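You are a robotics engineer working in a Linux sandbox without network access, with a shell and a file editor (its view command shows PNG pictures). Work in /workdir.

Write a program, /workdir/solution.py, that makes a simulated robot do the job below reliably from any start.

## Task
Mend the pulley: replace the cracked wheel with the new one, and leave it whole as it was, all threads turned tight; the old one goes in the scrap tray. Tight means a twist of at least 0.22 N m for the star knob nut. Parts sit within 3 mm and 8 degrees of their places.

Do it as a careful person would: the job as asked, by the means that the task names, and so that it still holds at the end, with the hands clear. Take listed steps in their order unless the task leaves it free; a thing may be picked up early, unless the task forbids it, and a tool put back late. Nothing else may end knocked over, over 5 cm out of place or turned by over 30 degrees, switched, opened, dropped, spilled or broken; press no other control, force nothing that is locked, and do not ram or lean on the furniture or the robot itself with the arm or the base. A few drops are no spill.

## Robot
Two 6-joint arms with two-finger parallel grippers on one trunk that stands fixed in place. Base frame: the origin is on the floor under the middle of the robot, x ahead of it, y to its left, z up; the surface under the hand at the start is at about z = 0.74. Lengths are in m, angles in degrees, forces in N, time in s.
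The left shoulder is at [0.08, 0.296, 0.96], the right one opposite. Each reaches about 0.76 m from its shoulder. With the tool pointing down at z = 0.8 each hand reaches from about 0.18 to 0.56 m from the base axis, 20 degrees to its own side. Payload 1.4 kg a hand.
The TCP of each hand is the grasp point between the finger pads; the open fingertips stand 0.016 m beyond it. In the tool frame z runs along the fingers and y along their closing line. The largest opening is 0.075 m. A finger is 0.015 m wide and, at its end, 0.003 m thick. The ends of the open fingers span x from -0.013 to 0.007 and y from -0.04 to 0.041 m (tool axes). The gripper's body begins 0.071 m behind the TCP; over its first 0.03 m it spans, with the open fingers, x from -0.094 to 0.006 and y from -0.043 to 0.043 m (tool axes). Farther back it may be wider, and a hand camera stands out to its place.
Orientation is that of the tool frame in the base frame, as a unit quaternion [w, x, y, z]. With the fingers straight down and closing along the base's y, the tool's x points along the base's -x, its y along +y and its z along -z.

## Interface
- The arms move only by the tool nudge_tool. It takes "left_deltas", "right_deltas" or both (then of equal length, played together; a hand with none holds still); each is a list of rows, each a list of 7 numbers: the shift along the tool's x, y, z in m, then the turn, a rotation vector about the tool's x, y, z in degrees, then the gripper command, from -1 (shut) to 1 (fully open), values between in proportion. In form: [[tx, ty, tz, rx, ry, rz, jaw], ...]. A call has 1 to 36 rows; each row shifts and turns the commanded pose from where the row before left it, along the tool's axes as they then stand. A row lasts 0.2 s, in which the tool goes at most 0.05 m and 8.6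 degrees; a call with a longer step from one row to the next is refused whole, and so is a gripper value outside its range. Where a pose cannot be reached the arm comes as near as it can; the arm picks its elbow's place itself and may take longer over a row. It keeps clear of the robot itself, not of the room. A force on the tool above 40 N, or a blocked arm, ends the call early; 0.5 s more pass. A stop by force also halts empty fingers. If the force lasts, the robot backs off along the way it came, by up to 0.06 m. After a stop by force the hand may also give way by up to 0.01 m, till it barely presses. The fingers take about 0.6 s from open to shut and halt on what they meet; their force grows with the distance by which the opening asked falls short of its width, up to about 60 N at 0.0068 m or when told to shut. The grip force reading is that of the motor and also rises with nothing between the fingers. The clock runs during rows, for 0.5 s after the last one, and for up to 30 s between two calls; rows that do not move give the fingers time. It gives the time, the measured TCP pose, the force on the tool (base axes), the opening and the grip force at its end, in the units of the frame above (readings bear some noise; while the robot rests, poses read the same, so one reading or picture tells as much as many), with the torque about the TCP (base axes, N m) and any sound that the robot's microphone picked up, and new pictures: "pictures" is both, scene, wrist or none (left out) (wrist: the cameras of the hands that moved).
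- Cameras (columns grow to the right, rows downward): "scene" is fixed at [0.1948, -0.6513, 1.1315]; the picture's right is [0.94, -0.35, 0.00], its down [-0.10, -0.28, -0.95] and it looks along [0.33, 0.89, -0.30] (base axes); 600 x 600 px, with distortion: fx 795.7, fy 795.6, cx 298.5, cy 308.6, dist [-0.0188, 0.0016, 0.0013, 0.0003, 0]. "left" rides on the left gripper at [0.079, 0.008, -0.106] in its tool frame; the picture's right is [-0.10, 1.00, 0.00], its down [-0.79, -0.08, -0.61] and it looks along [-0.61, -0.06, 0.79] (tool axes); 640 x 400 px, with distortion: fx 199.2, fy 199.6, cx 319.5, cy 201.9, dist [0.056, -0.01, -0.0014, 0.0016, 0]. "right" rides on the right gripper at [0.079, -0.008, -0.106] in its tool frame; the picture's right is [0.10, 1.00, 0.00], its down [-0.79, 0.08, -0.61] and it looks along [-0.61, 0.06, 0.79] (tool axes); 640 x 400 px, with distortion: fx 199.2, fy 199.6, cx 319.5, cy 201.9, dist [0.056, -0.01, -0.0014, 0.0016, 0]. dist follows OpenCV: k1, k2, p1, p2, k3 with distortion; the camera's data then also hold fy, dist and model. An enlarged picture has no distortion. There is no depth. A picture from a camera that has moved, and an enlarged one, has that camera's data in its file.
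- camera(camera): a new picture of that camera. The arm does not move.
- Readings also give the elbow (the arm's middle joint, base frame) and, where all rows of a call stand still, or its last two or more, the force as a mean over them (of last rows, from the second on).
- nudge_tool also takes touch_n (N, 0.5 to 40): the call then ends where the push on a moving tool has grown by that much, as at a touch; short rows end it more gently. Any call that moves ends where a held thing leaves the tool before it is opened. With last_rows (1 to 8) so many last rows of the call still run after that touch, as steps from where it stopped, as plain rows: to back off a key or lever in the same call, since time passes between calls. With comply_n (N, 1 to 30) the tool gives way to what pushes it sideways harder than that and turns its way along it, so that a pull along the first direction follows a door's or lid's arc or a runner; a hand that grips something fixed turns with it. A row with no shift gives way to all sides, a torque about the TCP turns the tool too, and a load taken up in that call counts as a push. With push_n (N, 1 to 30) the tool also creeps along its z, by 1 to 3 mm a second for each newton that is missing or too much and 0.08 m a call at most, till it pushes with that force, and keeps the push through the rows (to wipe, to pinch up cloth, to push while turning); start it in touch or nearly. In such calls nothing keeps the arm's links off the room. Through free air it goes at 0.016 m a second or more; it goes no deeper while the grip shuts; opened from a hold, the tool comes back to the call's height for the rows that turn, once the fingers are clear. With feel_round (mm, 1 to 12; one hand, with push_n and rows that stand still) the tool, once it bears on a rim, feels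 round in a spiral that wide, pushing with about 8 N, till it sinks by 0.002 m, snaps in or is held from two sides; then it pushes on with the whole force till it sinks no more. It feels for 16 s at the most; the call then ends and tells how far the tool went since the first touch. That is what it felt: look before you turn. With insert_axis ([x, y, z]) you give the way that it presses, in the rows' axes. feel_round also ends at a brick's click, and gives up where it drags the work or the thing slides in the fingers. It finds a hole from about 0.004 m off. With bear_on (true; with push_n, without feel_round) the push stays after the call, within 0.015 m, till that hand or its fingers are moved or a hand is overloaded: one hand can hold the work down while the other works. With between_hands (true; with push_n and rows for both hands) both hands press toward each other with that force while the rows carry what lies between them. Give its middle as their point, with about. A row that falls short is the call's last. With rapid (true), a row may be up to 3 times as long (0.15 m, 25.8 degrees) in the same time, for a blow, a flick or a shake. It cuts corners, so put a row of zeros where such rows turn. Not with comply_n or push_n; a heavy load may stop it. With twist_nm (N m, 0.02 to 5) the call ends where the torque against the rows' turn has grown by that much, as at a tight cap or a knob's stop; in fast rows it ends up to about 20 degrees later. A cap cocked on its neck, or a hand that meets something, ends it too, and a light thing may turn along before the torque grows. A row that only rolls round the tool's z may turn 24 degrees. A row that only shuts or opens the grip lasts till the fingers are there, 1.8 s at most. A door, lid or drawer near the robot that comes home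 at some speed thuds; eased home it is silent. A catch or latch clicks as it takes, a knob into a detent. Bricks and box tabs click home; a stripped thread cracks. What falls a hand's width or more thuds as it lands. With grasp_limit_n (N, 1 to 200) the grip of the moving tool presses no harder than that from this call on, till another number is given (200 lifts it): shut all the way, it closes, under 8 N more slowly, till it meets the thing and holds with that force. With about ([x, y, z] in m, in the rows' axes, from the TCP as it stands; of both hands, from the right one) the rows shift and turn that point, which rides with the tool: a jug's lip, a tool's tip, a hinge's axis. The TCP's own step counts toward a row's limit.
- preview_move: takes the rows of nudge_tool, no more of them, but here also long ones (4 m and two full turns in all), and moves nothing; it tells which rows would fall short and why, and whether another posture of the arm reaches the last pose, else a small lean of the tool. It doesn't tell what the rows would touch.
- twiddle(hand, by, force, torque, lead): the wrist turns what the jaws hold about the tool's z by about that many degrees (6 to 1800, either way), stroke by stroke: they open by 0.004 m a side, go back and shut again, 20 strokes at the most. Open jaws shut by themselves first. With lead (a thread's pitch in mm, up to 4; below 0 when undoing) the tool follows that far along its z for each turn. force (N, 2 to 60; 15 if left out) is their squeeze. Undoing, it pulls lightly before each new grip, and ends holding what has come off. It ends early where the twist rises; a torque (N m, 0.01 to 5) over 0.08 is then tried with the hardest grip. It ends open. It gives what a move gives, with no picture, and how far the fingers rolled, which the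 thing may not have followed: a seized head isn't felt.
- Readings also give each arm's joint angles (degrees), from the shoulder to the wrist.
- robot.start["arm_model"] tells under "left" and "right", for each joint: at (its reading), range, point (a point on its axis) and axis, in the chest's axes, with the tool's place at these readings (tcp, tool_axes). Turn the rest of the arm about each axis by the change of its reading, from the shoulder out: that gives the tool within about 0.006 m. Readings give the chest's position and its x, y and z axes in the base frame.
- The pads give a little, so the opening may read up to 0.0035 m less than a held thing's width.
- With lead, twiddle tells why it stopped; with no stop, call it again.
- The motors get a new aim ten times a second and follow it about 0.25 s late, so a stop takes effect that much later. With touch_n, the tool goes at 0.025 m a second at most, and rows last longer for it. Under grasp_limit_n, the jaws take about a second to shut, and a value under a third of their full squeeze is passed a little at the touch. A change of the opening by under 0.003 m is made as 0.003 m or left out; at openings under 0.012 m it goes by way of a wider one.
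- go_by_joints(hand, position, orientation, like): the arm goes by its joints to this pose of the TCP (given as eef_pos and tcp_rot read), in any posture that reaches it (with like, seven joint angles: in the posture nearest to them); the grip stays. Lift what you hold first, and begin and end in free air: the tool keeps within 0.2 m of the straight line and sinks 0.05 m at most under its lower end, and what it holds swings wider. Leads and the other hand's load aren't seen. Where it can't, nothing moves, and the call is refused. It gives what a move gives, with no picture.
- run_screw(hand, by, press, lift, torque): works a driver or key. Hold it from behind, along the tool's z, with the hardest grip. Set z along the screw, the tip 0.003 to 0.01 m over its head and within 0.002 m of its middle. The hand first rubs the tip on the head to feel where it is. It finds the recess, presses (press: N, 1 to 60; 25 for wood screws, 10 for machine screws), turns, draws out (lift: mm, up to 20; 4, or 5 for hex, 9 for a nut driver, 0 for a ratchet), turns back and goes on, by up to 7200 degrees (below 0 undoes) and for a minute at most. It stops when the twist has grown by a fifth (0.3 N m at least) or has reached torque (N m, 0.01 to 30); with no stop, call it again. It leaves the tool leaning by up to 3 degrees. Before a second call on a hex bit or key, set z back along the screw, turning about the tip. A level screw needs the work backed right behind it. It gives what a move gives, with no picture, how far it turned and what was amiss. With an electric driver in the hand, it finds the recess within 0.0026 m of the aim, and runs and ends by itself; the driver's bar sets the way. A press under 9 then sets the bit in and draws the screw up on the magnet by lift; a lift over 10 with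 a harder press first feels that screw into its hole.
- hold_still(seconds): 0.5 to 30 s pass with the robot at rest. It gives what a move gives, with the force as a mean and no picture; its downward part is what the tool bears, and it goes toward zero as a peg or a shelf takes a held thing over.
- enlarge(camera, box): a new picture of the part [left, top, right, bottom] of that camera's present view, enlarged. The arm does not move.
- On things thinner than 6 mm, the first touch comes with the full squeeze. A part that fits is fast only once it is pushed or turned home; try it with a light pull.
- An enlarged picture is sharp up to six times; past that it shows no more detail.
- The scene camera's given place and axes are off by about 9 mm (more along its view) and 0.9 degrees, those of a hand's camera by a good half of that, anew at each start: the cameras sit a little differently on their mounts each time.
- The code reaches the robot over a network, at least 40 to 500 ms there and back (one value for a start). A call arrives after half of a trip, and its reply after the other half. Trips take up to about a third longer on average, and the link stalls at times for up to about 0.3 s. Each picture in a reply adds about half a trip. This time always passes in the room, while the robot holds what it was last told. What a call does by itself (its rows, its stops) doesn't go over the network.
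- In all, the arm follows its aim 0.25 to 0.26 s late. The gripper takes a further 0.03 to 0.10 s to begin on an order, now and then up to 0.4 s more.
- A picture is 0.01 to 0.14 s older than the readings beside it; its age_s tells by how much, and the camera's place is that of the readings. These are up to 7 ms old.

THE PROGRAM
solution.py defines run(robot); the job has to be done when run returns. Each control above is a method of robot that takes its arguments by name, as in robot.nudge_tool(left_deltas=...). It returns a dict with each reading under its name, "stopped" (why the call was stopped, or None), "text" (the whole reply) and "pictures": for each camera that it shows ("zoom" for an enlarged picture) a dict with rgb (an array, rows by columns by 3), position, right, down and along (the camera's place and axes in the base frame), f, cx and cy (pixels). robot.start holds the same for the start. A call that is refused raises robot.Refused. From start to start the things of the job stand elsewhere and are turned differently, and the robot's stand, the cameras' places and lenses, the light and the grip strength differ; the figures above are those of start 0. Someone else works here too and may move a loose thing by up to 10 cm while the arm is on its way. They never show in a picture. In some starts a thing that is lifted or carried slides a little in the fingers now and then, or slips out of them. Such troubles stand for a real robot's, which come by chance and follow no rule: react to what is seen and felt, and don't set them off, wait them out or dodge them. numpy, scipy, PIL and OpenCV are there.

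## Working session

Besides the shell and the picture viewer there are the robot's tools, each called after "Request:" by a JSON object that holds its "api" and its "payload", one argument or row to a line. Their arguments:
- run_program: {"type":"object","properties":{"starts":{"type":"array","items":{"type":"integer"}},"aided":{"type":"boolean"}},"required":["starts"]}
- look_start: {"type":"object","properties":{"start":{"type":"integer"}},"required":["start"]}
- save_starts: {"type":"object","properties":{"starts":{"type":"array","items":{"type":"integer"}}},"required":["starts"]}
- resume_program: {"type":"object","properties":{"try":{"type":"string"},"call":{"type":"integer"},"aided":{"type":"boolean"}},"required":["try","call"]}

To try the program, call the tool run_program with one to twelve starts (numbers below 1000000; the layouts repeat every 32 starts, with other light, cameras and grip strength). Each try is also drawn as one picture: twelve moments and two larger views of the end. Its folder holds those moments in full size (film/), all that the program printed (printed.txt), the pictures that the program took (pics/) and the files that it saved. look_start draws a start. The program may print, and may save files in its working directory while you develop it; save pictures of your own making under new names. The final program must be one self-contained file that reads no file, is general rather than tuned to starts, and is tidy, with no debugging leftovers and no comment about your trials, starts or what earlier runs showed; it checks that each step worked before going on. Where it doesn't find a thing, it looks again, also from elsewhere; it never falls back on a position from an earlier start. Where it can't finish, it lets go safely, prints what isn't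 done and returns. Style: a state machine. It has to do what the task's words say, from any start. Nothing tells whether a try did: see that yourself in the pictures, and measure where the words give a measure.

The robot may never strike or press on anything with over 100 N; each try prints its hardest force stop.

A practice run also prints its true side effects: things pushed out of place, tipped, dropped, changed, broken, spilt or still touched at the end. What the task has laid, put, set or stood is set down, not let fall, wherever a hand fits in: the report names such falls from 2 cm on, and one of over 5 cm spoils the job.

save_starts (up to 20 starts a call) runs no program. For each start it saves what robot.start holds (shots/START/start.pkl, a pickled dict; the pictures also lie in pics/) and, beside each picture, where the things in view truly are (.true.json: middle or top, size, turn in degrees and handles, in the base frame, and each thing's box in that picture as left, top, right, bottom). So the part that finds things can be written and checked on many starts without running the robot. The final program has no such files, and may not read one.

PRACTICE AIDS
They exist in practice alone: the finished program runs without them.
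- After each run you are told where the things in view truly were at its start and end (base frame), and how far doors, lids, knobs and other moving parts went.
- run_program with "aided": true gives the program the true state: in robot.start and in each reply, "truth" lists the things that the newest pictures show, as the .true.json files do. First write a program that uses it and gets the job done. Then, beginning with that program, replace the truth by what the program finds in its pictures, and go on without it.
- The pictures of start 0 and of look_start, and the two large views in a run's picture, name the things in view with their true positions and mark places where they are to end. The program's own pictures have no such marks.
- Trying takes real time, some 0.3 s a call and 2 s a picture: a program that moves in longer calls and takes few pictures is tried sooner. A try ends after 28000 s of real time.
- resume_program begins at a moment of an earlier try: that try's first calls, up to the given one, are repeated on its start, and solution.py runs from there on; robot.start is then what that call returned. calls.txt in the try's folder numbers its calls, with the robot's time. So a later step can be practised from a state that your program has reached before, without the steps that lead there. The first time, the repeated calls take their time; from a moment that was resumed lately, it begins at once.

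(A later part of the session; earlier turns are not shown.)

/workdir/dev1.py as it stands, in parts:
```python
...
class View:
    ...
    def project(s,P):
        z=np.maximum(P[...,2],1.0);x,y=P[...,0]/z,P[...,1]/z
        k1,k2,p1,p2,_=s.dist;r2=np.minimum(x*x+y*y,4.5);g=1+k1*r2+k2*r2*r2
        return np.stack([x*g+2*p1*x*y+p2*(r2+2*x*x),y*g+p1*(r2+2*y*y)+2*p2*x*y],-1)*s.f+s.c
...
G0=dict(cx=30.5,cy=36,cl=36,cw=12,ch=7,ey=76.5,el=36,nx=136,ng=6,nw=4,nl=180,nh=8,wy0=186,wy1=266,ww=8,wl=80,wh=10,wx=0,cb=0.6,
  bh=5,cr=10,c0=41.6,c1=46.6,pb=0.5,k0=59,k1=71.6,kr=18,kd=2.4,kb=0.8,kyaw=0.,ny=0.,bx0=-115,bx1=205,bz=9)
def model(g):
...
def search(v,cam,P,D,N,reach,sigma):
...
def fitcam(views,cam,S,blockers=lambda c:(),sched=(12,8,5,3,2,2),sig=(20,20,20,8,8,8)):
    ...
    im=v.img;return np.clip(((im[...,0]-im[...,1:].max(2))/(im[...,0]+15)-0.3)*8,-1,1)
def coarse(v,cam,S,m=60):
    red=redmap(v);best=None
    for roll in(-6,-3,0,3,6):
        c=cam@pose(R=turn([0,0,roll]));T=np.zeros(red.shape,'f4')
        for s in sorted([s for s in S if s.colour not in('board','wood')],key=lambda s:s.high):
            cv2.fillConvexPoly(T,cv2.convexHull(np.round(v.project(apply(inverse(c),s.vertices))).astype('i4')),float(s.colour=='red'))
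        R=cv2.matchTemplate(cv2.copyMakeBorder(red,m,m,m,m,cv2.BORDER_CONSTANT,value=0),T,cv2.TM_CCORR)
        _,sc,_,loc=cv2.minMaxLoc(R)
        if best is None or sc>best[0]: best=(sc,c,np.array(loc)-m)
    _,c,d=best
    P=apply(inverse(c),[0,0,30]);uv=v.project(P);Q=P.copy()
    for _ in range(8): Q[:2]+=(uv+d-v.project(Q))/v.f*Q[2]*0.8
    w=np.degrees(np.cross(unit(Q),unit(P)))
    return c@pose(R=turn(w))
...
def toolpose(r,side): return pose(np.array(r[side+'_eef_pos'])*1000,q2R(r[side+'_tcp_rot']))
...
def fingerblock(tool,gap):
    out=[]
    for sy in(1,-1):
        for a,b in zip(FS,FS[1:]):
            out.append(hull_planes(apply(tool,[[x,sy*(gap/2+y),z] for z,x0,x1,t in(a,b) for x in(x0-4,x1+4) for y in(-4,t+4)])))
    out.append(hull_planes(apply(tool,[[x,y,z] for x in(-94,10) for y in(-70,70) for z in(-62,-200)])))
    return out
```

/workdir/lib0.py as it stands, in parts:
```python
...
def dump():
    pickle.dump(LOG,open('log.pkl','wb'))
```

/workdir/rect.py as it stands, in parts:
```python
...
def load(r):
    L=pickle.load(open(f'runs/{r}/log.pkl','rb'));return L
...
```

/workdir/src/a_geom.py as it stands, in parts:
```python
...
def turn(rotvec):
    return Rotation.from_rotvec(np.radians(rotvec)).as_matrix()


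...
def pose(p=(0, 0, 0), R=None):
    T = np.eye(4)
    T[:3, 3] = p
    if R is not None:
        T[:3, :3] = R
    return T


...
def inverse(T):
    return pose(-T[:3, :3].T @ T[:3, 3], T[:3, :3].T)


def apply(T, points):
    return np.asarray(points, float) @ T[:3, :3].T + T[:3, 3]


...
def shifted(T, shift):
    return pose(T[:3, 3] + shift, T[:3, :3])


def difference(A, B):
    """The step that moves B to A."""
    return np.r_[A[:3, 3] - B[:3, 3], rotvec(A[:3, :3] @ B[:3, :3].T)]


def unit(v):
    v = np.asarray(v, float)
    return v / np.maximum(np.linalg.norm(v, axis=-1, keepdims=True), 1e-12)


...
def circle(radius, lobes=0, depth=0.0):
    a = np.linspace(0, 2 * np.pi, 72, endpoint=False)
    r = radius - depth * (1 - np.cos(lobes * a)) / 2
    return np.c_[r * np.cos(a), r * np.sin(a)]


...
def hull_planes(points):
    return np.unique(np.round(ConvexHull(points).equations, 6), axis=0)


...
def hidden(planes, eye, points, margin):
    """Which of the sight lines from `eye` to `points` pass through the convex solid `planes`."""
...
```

View /workdir/pics/m.png

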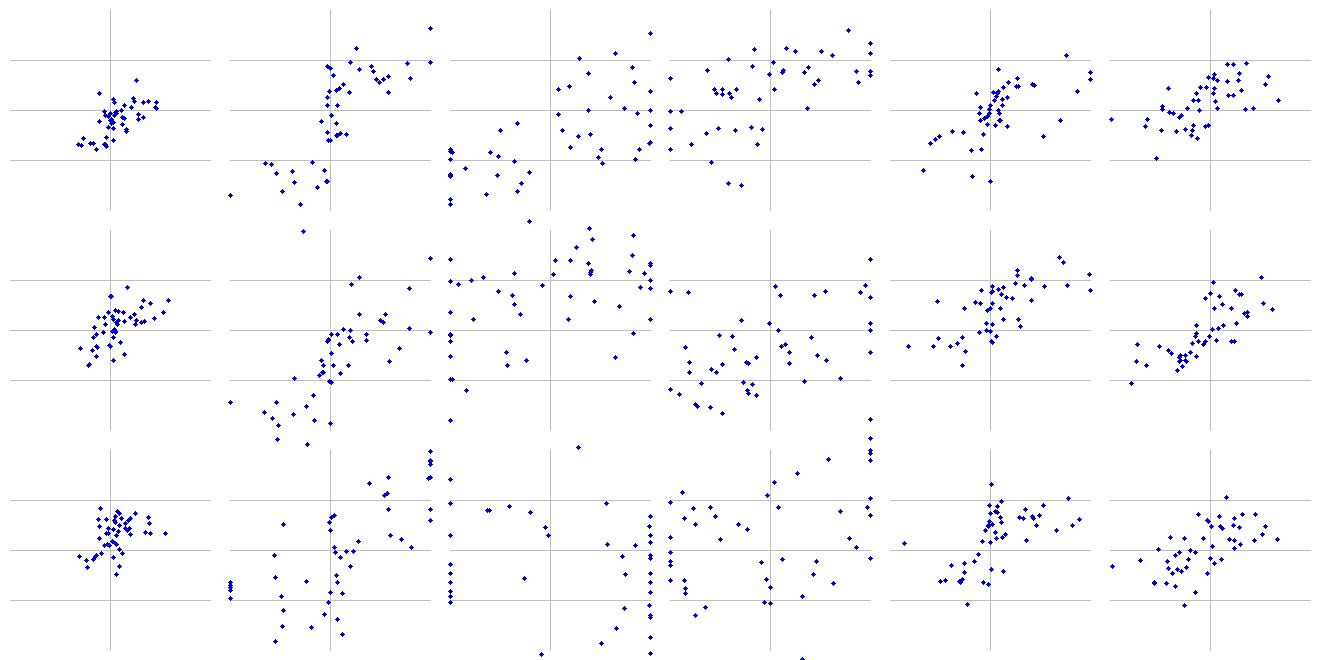

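```bash
cd /workdir
python3 - <<'E'
s=open('dev1.py').read()
s+='''
G1=dict(G0);G1.update(cx=30.4,cy=37.5,cl=34.7,cw=10.9,ch=6.6,ey=76.4,el=35.6,nx=135.1,ng=6,nw=3.5,nl=179.7,nh=7.3,wy0=180,wy1=260,ww=7.5,wl=79.7,wh=9.4,cb=0,bh=4.7,cr=12,c0=42.1,c1=46.8,pb=0.3,k0=58.9,k1=72,kr=17.85,kd=2.35,kb=0.6,kyaw=30)
F0=dict(z0=16,z1=12,z2=-6,z3=-30,z4=-55,b0=4,b1=5,b4=9,f0=-7,f1=-10,f2=-17,f3=-28,f4=-50,t0=2.5,t1=3.5,t2=8,t3=21,t4=33)
def sections(g):
    zs=[g['z%d'%i] for i in range(5)]
    b=[g['b0']]+list(np.interp(-np.array(zs[1:]),[-zs[1],-zs[4]],[g['b1'],g['b4']]))
    return [(zs[i],g['f%d'%i],b[i],g['t%d'%i]) for i in range(5)]
def finger_edges(sec,gap,eye):
    P=[];D=[];N=[];PL=[]
    for sy in(1,-1):
        C=np.array([[[xf,sy*gap/2,z],[xb,sy*gap/2,z],[xb,sy*(gap/2+t),z],[xf,sy*(gap/2+t),z]] for z,xf,xb,t in sec])
        for a,b,n in zip(C,C[1:],(4,14,14,10)):
            mid=(a.mean(0)+b.mean(0))/2;PL.append(hull_planes(np.vstack([a,b])))
            fn=unit(np.cross(np.roll(a,-1,0)-a,b-a));fn*=np.sign(((a-mid)*fn).sum(1))[:,None]
            front=((eye-a)*fn).sum(1)>0
            segs=[(a[k],b[k],n) for k in range(4) if front[k]!=front[k-1]]
            if n==4: segs+=[(a[k],a[(k+1)%4],4) for k in range(4) if front[k]!=(eye[2]>a[0,2])]
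            for p,q,m in segs:
                X=p+(q-p)*((np.arange(m)+.5)/m)[:,None];d=unit(q-p);nn=unit(np.cross(d,X-eye));nn*=np.sign(((X-mid)*nn).sum(1))[:,None]
                P.append(X);D.append(np.tile(d,(m,1)));N.append(nn)
    P,D,N=map(np.concatenate,(P,D,N));ok=np.ones(len(P),bool)
    for pl in PL: ok&=~hidden(pl,eye,P+N*0.7,0)
    return P,D,N,ok
'''
open('dev1.py','w').write(s)
E
cat > t5.py <<'E'
from dev1 import *
S=model(G1);out=[]
for run in['007_start12','007_start29','007_start3']:
    L=pickle.load(open(f'runs/{run}/log.pkl','rb'));b=L[-1]['b']*1000
    V=[View(p) for p in L[0]['pics']];sc=coarse(V[0],shifted(V[0].told,-b),S);sc,q=fitcam(V,sc,S,sched=(12,8,5,3,3,2,2,1),sig=(10,10,10,1,1,1));print(run,difference(sc,shifted(V[0].told,-b)),q)
    for n,e in enumerate(L):
        if e['tag']!='view': continue
        V=[View(p) for p in e['pics']];cam=shifted(V[0].told,-b);mount=inverse(V[0].told)@toolpose(e['r'],'left');gap=e['r']['left_finger_gap']*1000
        c=coarse(V[0],cam,S);c,q=fitcam(V[:2],c,S,lambda c:fingerblock(c@mount,gap))
        if q>0.65: out.append(dict(run=run,n=n,cam=c,scene=sc,mount=mount,gap=gap,pics=e['pics'],read=shifted(toolpose(e['r'],'left'),-b)))
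        print('%.2f'%q,end=' ')
pickle.dump(out,open('fing.pkl','wb'))
E
python3 t5.py
cat > t6.py <<'E'
from dev1 import *
E=pickle.load(open('fing.pkl','rb'));g=dict(F0);keys=[k for k in g if k not in('z0','z4')]
runs=sorted({e['run'] for e in E});M={}
for e in E: e['V']=[View(e['pics'][k]) for k in(2,3)]
def dark(v): return np.clip((70-v.img.max(2))/30,-1,1)
def shift(v,cam,gap,m):
    T=np.zeros((v.h,v.w),'f4');sec=sections(g)
    for sy in(1,-1):
        for a,b in zip(sec,sec[1:]):
            X=[[x,sy*(gap/2+y),z] for z,x0,x1,t in(a,b) for x in(x0,x1) for y in(0,t)]
            cv2.fillConvexPoly(T,cv2.convexHull(np.round(v.project(apply(inverse(cam),X))).astype('i4')),1.)
    T=T-0.7*(cv2.dilate(T,np.ones((41,41)))-T)
    R=cv2.matchTemplate(cv2.copyMakeBorder(dark(v),m,m,m,m,cv2.BORDER_REPLICATE),T,cv2.TM_CCORR);return np.array(cv2.minMaxLoc(R)[3])-m
for r in runs:
    es=[e for e in E if e['run']==r];m=es[0]['mount'].copy()
    for it in range(3):
      A=[];y=[]
      for e in es:
        for v,cam in zip(e['V'],(e['cam'],e['scene'])):
            c=inverse(e['cam']@m)@cam;d=shift(v,c,e['gap'],80);X=np.array([0,0,8.])
            uv=v.project(apply(inverse(c),X));A.append(np.array([v.project(apply(inverse(c),X+k))-uv for k in np.eye(3)]).T);y.append(d)
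      m=m@pose(np.linalg.lstsq(np.vstack(A),np.concatenate(y),rcond=None)[0])
    M[r]=m;print(r,difference(inverse(es[0]['mount'])@m,np.eye(4)))
nk=len(keys)
for reach in(20,16,12,10,8,6,5,4,4,3,3,3):
    H=np.zeros((nk+18,nk+18));bb=np.zeros(nk+18);qs=[]
    for e in E:
        ri=runs.index(e['run'])
        for v,cam in zip(e['V'],(e['cam'],e['scene'])):
            c=inverse(e['cam']@M[e['run']])@cam;eye=c[:3,3]
            P,D,N,vis=finger_edges(sections(g),e['gap'],eye)
            if cam is e['scene']: vis&=P[:,2]>-45
            dP=[]
            for k in keys:
                Q=finger_edges(sections({**g,k:g[k]+1e-3}),e['gap'],eye)[0];dP.append((Q-P)/1e-3 if Q.shape==P.shape else 0*P)
            ok,off,gg,st,*_=search(v,c,P,D,N,reach,reach/1.5);ok&=vis
            A=np.zeros((len(P),nk+18));A[:,:nk]=np.einsum('jnk,nk->nj',dP,gg);A[:,nk+6*ri:nk+6*ri+6]=np.c_[gg,np.cross(P,gg)*np.pi/180]
            W=ok*np.minimum(st,15)/15/(1+(off/(reach/2))**2)**2;off=np.where(ok,off,0);H+=A.T@(A*W[:,None]);bb+=A.T@(W*off);qs.append(np.mean(abs(off[ok])<1))
    for ri,r in enumerate(runs):
        m0=[e for e in E if e['run']==r][0]['mount'];d=difference(inverse(m0)@M[r],np.eye(4));pi=np.array([.04,.04,.04,300,300,300]);s=slice(nk+6*ri,nk+6*ri+6)
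        H[s,s]+=np.diag(pi);bb[s]-=pi*d
    H[:nk,:nk]+=np.eye(nk)*10;H[keys.index('b1'),keys.index('b1')]+=1e6
    dx=np.linalg.solve(H,bb)
    for k,d in zip(keys,dx): g[k]+=d
    for ri,r in enumerate(runs): d=dx[nk+6*ri:nk+6*ri+6];M[r]=M[r]@pose(d[:3],turn(d[3:]))
print(np.mean(qs),np.array(sections(g)))
for r in runs:
    es=[e for e in E if e['run']==r];print(r,difference(inverse(es[0]['mount'])@M[r],np.eye(4)))
    for e in es[:10]: print('    ',difference(e['cam']@M[r],e['read']))
ims=[]
for e in (E[1],E[5],E[12]):
  col=[]
  for v,cam in zip(e['V'],(e['cam'],e['scene'])):
    c=inverse(e['cam']@M[e['run']])@cam;P,D,N,vis=finger_edges(sections(g),e['gap'],c[:3,3]);im=v.rgb[:,:,::-1].copy()
    for u in v.project(apply(inverse(c),P[vis])): cv2.circle(im,tuple(np.round(u).astype(int)),1,(0,255,0),-1)
    col.append(im[:,20:620] if im.shape[1]>620 else im)
  ims.append(np.vstack([cv2.resize(col[0],(600,398)),cv2.resize(col[1],(600,600))]))
cv2.imwrite('pics/m.png',np.hstack(ims));pickle.dump(g,open('fg.pkl','wb'))
E
time python3 t6.py
```

```text
007_start12 [-2.88  1.19 -2.55 -0.18 -0.01  0.79] 0.8873050026896181
0.78 0.85 0.86 0.86 0.83 0.82 0.81 0.88 0.84 0.84 007_start29 [ -2.61   1.44 -10.41   0.95   0.16  -0.07] 0.8797195253505933
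0.87 0.89 0.90 0.90 0.69 0.84 0.86 0.53 0.76 0.89 007_start3 [-0.04 -6.2   9.36  4.53 -1.21  3.52] 0.4748201438848921
0.87 0.90 0.92 0.92 0.80 0.85 0.85 0.57 0.88 0.90 007_start12 [-7.41 -0.45 -0.61  0.    0.    0.  ]
007_start29 [-5.37 -5.42 -0.55  0.    0.    0.  ]
007_start3 [-9.87 -8.57 15.23  0.    0.    0.  ]
nan [[ 16.    -6.67   1.67   2.88]
 [ 11.27 -11.4    5.     3.46]
 [-11.33 -28.12   4.62   7.65]
 [-26.69 -37.9    4.36  14.19]
 [-55.   -52.33   3.88  34.55]]
007_start12 [-2.6   0.03  0.64 -0.5  -0.18  0.21]
     [-1.27  4.1  -1.    1.2   1.32 -0.2 ]
     [-2.08  1.29 -2.25  1.35  1.33 -0.14]
     [-2.2   1.64 -2.9   1.41  1.53 -0.12]
     [-2.41 -0.29 -1.62  1.22  1.64 -0.34]
     [-1.62 -0.64 -1.13  1.43  1.7  -0.24]
     [-1.76  1.77 -1.7   1.22  1.63 -0.15]
     [-1.59  1.87 -1.91  1.19  1.58 -0.22]
     [-0.38  2.44 -0.99  1.18  1.77 -0.31]
     [-1.27  3.27  0.09  1.35  1.2  -0.31]
     [-1.75  3.76 -4.81  1.48  1.46  0.26]
007_start29 [ 0.35 -4.99 -4.09  0.36  0.08  0.38]
     [-1.04 -1.01  4.81 -0.05 -3.3  -2.06]
     [-1.85 -2.98  5.38  0.33 -3.36 -2.02]
     [-1.8  -2.54  5.25  0.35 -3.39 -2.1 ]
     [-2.86 -3.92  3.67  0.34 -2.68 -2.24]
     [-3.38 -3.12  3.27 -0.09 -2.24 -2.53]
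     [-0.01 -1.38  4.45  0.06 -3.69 -2.03]
     [ 0.08 -1.33  4.42  0.   -3.74 -2.25]
     [-1.31 -1.04  2.4  -0.54 -3.63 -2.22]
     [-2.13 -0.95  6.91  0.59 -3.46 -1.7 ]
007_start3 [-8.02 -7.96 20.46  0.26  0.14 -0.26]
     [  7.67   2.02 -11.1    2.82   1.27  -2.21]
     [  7.09  -0.   -12.02   3.     1.48  -2.16]
     [  7.25  -0.2  -11.58   3.11   1.3   -2.21]
     [  7.15   4.35 -10.15   2.71   2.17  -2.41]
     [ 6.72  9.07 -9.27  2.48  2.54 -2.06]
     [  3.76  -3.21 -10.83   2.41   1.    -2.34]
     [  3.74  -2.93 -11.16   2.41   1.05  -2.34]
     [  5.71   1.28 -10.54   2.48   1.32  -2.61]
     [  9.52   2.54 -12.48   3.53   1.33  -1.74]
numpy/_core/fromnumeric.py:3860: RuntimeWarning: Mean of empty slice.
  return _methods._mean(a, axis=axis, dtype=dtype,
numpy/_core/_methods.py:144: RuntimeWarning: invalid value encountered in scalar divide
  ret = ret.dtype.type(ret / rcount)

real	0m38.992s
user	0m37.491s
sys	0m0.649s
```

View /workdir/pics/m.png

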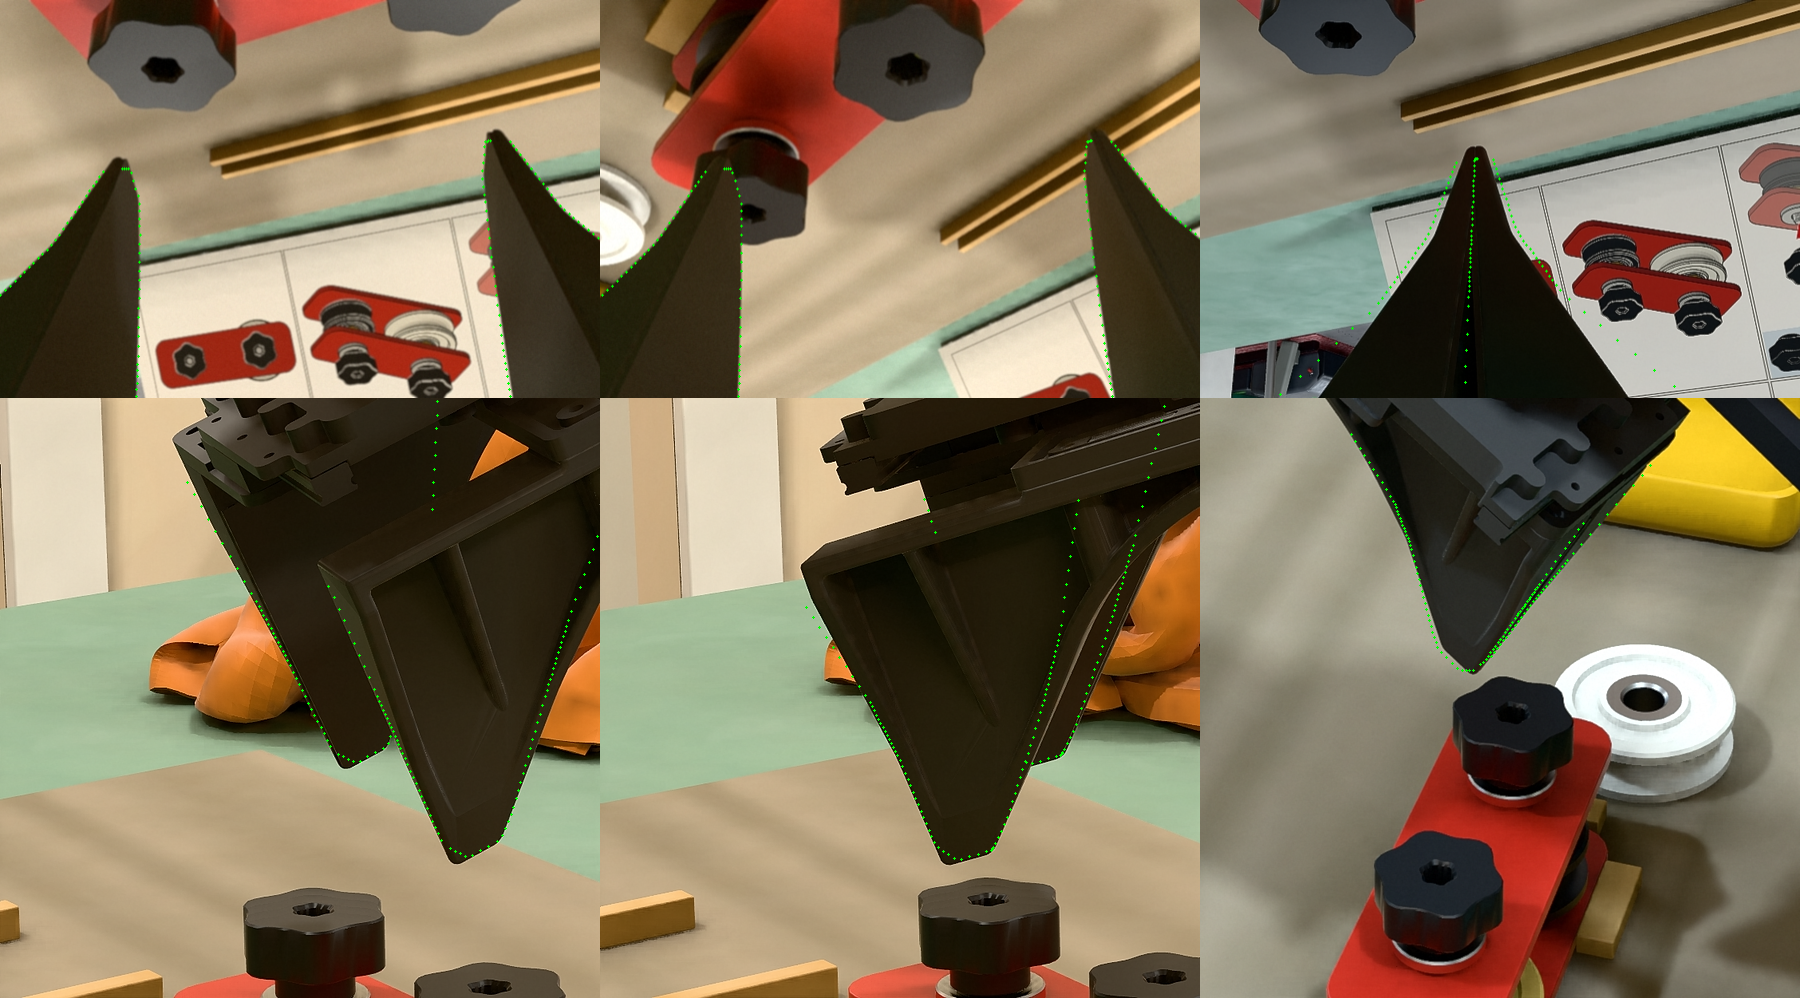

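```bash
cd /workdir; sed -i 's/def coarse(v,cam,S,m=60):/def coarse(v,cam,S,m=60,rolls=(-6,-3,0,3,6)):/; s/for roll in(-6,-3,0,3,6):/for roll in rolls:/' dev1.py
sed -i 's/sc=coarse(V\[0\],shifted(V\[0\].told,-b),S)/sc=coarse(V[0],shifted(V[0].told,-b),S,rolls=(0,))/' t5.py
sed -i 's/^F0=.*/F0=dict(z0=16,z1=14.5,z2=1,z3=-30,z4=-55,b0=3.5,b1=5,b4=7,f0=-6,f1=-8,f2=-16,f3=-36,f4=-55,t0=2.2,t1=3,t2=6,t3=19,t4=31)/' dev1.py
sed -i "s/if k not in('z0','z4')/if k not in('z0','z1','z3','z4')/; s/for reach in(20,16,12,10,8,6,5,4,4,3,3,3)/for reach in(14,12,10,8,8,6,6,5,5,4,4,3,3,3)/; s/for e in es\[:10\]/for e in es[:2]/; s/print(np.mean(qs)/print(np.nanmean(qs)/" t6.py
python3 t5.py; python3 t6.py 2>/dev/null
```

```text
007_start12 [-2.88  1.19 -2.55 -0.18 -0.01  0.79] 0.8873050026896181
0.78 0.85 0.86 0.86 0.83 0.82 0.81 0.88 0.84 0.84 007_start29 [ -2.61   1.44 -10.41   0.95   0.16  -0.07] 0.8797195253505933
0.87 0.89 0.90 0.90 0.69 0.84 0.86 0.53 0.76 0.89 007_start3 [-0.04 -6.2   9.36  4.53 -1.21  3.52] 0.4748201438848921
0.87 0.90 0.92 0.92 0.80 0.85 0.85 0.57 0.88 0.90 007_start12 [-6.47 -0.52 -0.43  0.    0.    0.  ]
007_start29 [-2.97 -4.96 -3.95  0.    0.    0.  ]
007_start3 [-8.88 -7.86 14.42  0.    0.    0.  ]
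0.5826677980604206 [[ 16.    -5.68   3.55   2.91]
 [ 14.5   -8.24   5.     2.87]
 [-11.15 -29.85   4.48   7.67]
 [-30.   -42.91   4.1   15.68]
 [-55.   -58.97   3.6   31.27]]
007_start12 [-2.6   0.05  0.91 -0.47 -0.03  0.34]
     [-1.18  4.1  -1.25  1.25  1.47 -0.33]
     [-1.98  1.29 -2.49  1.42  1.47 -0.27]
007_start29 [ 0.43 -5.   -4.17  0.31  0.03  0.38]
     [-1.14 -1.    4.85 -0.02 -3.36 -2.05]
     [-1.95 -2.96  5.42  0.36 -3.42 -2.01]
007_start3 [-7.12 -7.35 18.2   0.02  0.06  0.07]
     [ 6.34  2.99 -9.21  3.12  1.11 -2.43]
     [  5.61   1.02 -10.27   3.33   1.31  -2.36]
```

View /workdir/pics/m.png

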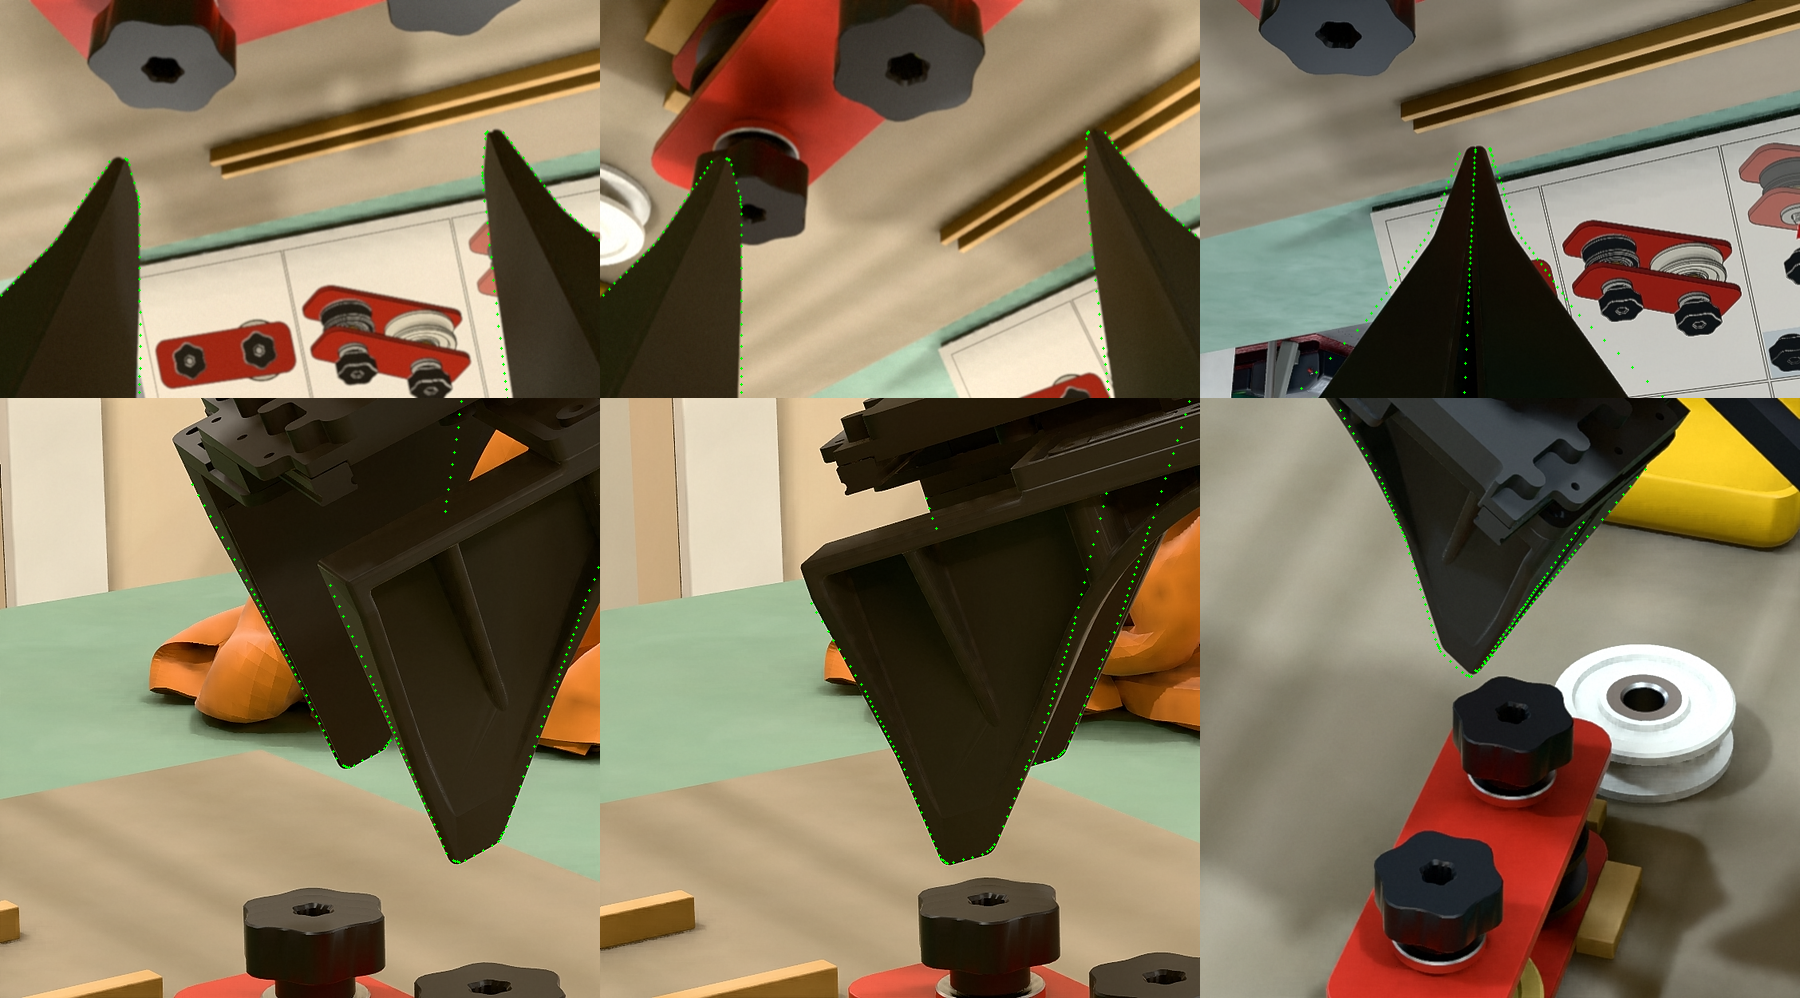

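```bash
cd /workdir; python3 - <<'E'
s=open('t6.py').read()
s=s.replace("g=dict(F0);","E=[e for e in E if e['gap']>5];g=dict(F0,go=0.,z2=-8,f2=-22,t2=7);")
s=s.replace("for v,cam in zip(e['V'],(e['cam'],e['scene'])):\n            c=inverse(e['cam']@m)","for v,cam in list(zip(e['V'],(e['cam'],e['scene'])))[:1 if r.endswith('t3') else 2]:\n            c=inverse(e['cam']@m)")
s=s.replace("for v,cam in zip(e['V'],(e['cam'],e['scene'])):\n            c=inverse(e['cam']@M","for v,cam in list(zip(e['V'],(e['cam'],e['scene'])))[:1 if e['run'].endswith('t3') else 2]:\n            c=inverse(e['cam']@M")
s=s.replace("finger_edges(sections(g),e['gap']","finger_edges(sections(g),e['gap']+g['go']").replace("finger_edges(sections({**g,k:g[k]+1e-3}),e['gap']","finger_edges(sections({**g,k:g[k]+1e-3}),e['gap']+g['go']+1e-3*(k=='go')")
s=s.replace("np.linalg.lstsq(np.vstack(A),np.concatenate(y),rcond=None)[0]","np.linalg.lstsq(np.vstack(A),np.concatenate(y),rcond=0.2)[0]")
s=s.replace("np.array(sections(g)))","np.array(sections(g)),g['go'])").replace("(E[1],E[5],E[12])","(E[1],E[5],E[11])").replace("np.hstack(ims))","np.hstack(ims)[:,:1200])")
open('t6.py','w').write(s)
E
python3 t6.py 2>/dev/null
```

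```text
007_start12 [-5.3  -0.12  0.52  0.    0.    0.  ]
007_start29 [-2.19 -5.17 -1.83  0.    0.    0.  ]
007_start3 [-1.45 -3.61 -1.22  0.    0.    0.  ]
0.6828761125494813 [[ 16.    -5.89   3.55   2.03]
 [ 14.5   -8.62   5.     2.44]
 [-11.77 -30.11   4.68   7.29]
 [-30.   -41.2    4.46  14.95]
 [-55.   -57.04   4.16  28.67]] 0.6094442887801227
007_start12 [-2.59  0.05  1.23 -0.51 -0.04  0.24]
     [-1.1   4.08 -1.56  1.25  1.45 -0.22]
     [-1.86  1.26 -2.79  1.41  1.46 -0.16]
007_start29 [ 0.32 -5.04 -3.48  0.39  0.17  0.36]
     [-0.8  -1.14  4.25 -0.06 -3.2  -2.06]
     [-1.55 -3.12  4.86  0.32 -3.26 -2.03]
007_start3 [-2.33 -4.16 10.73  0.31 -0.05  0.07]
     [ 0.62  7.86 -3.51  2.82  1.08 -2.53]
     [-0.54  6.04 -5.18  3.04  1.27 -2.48]
```

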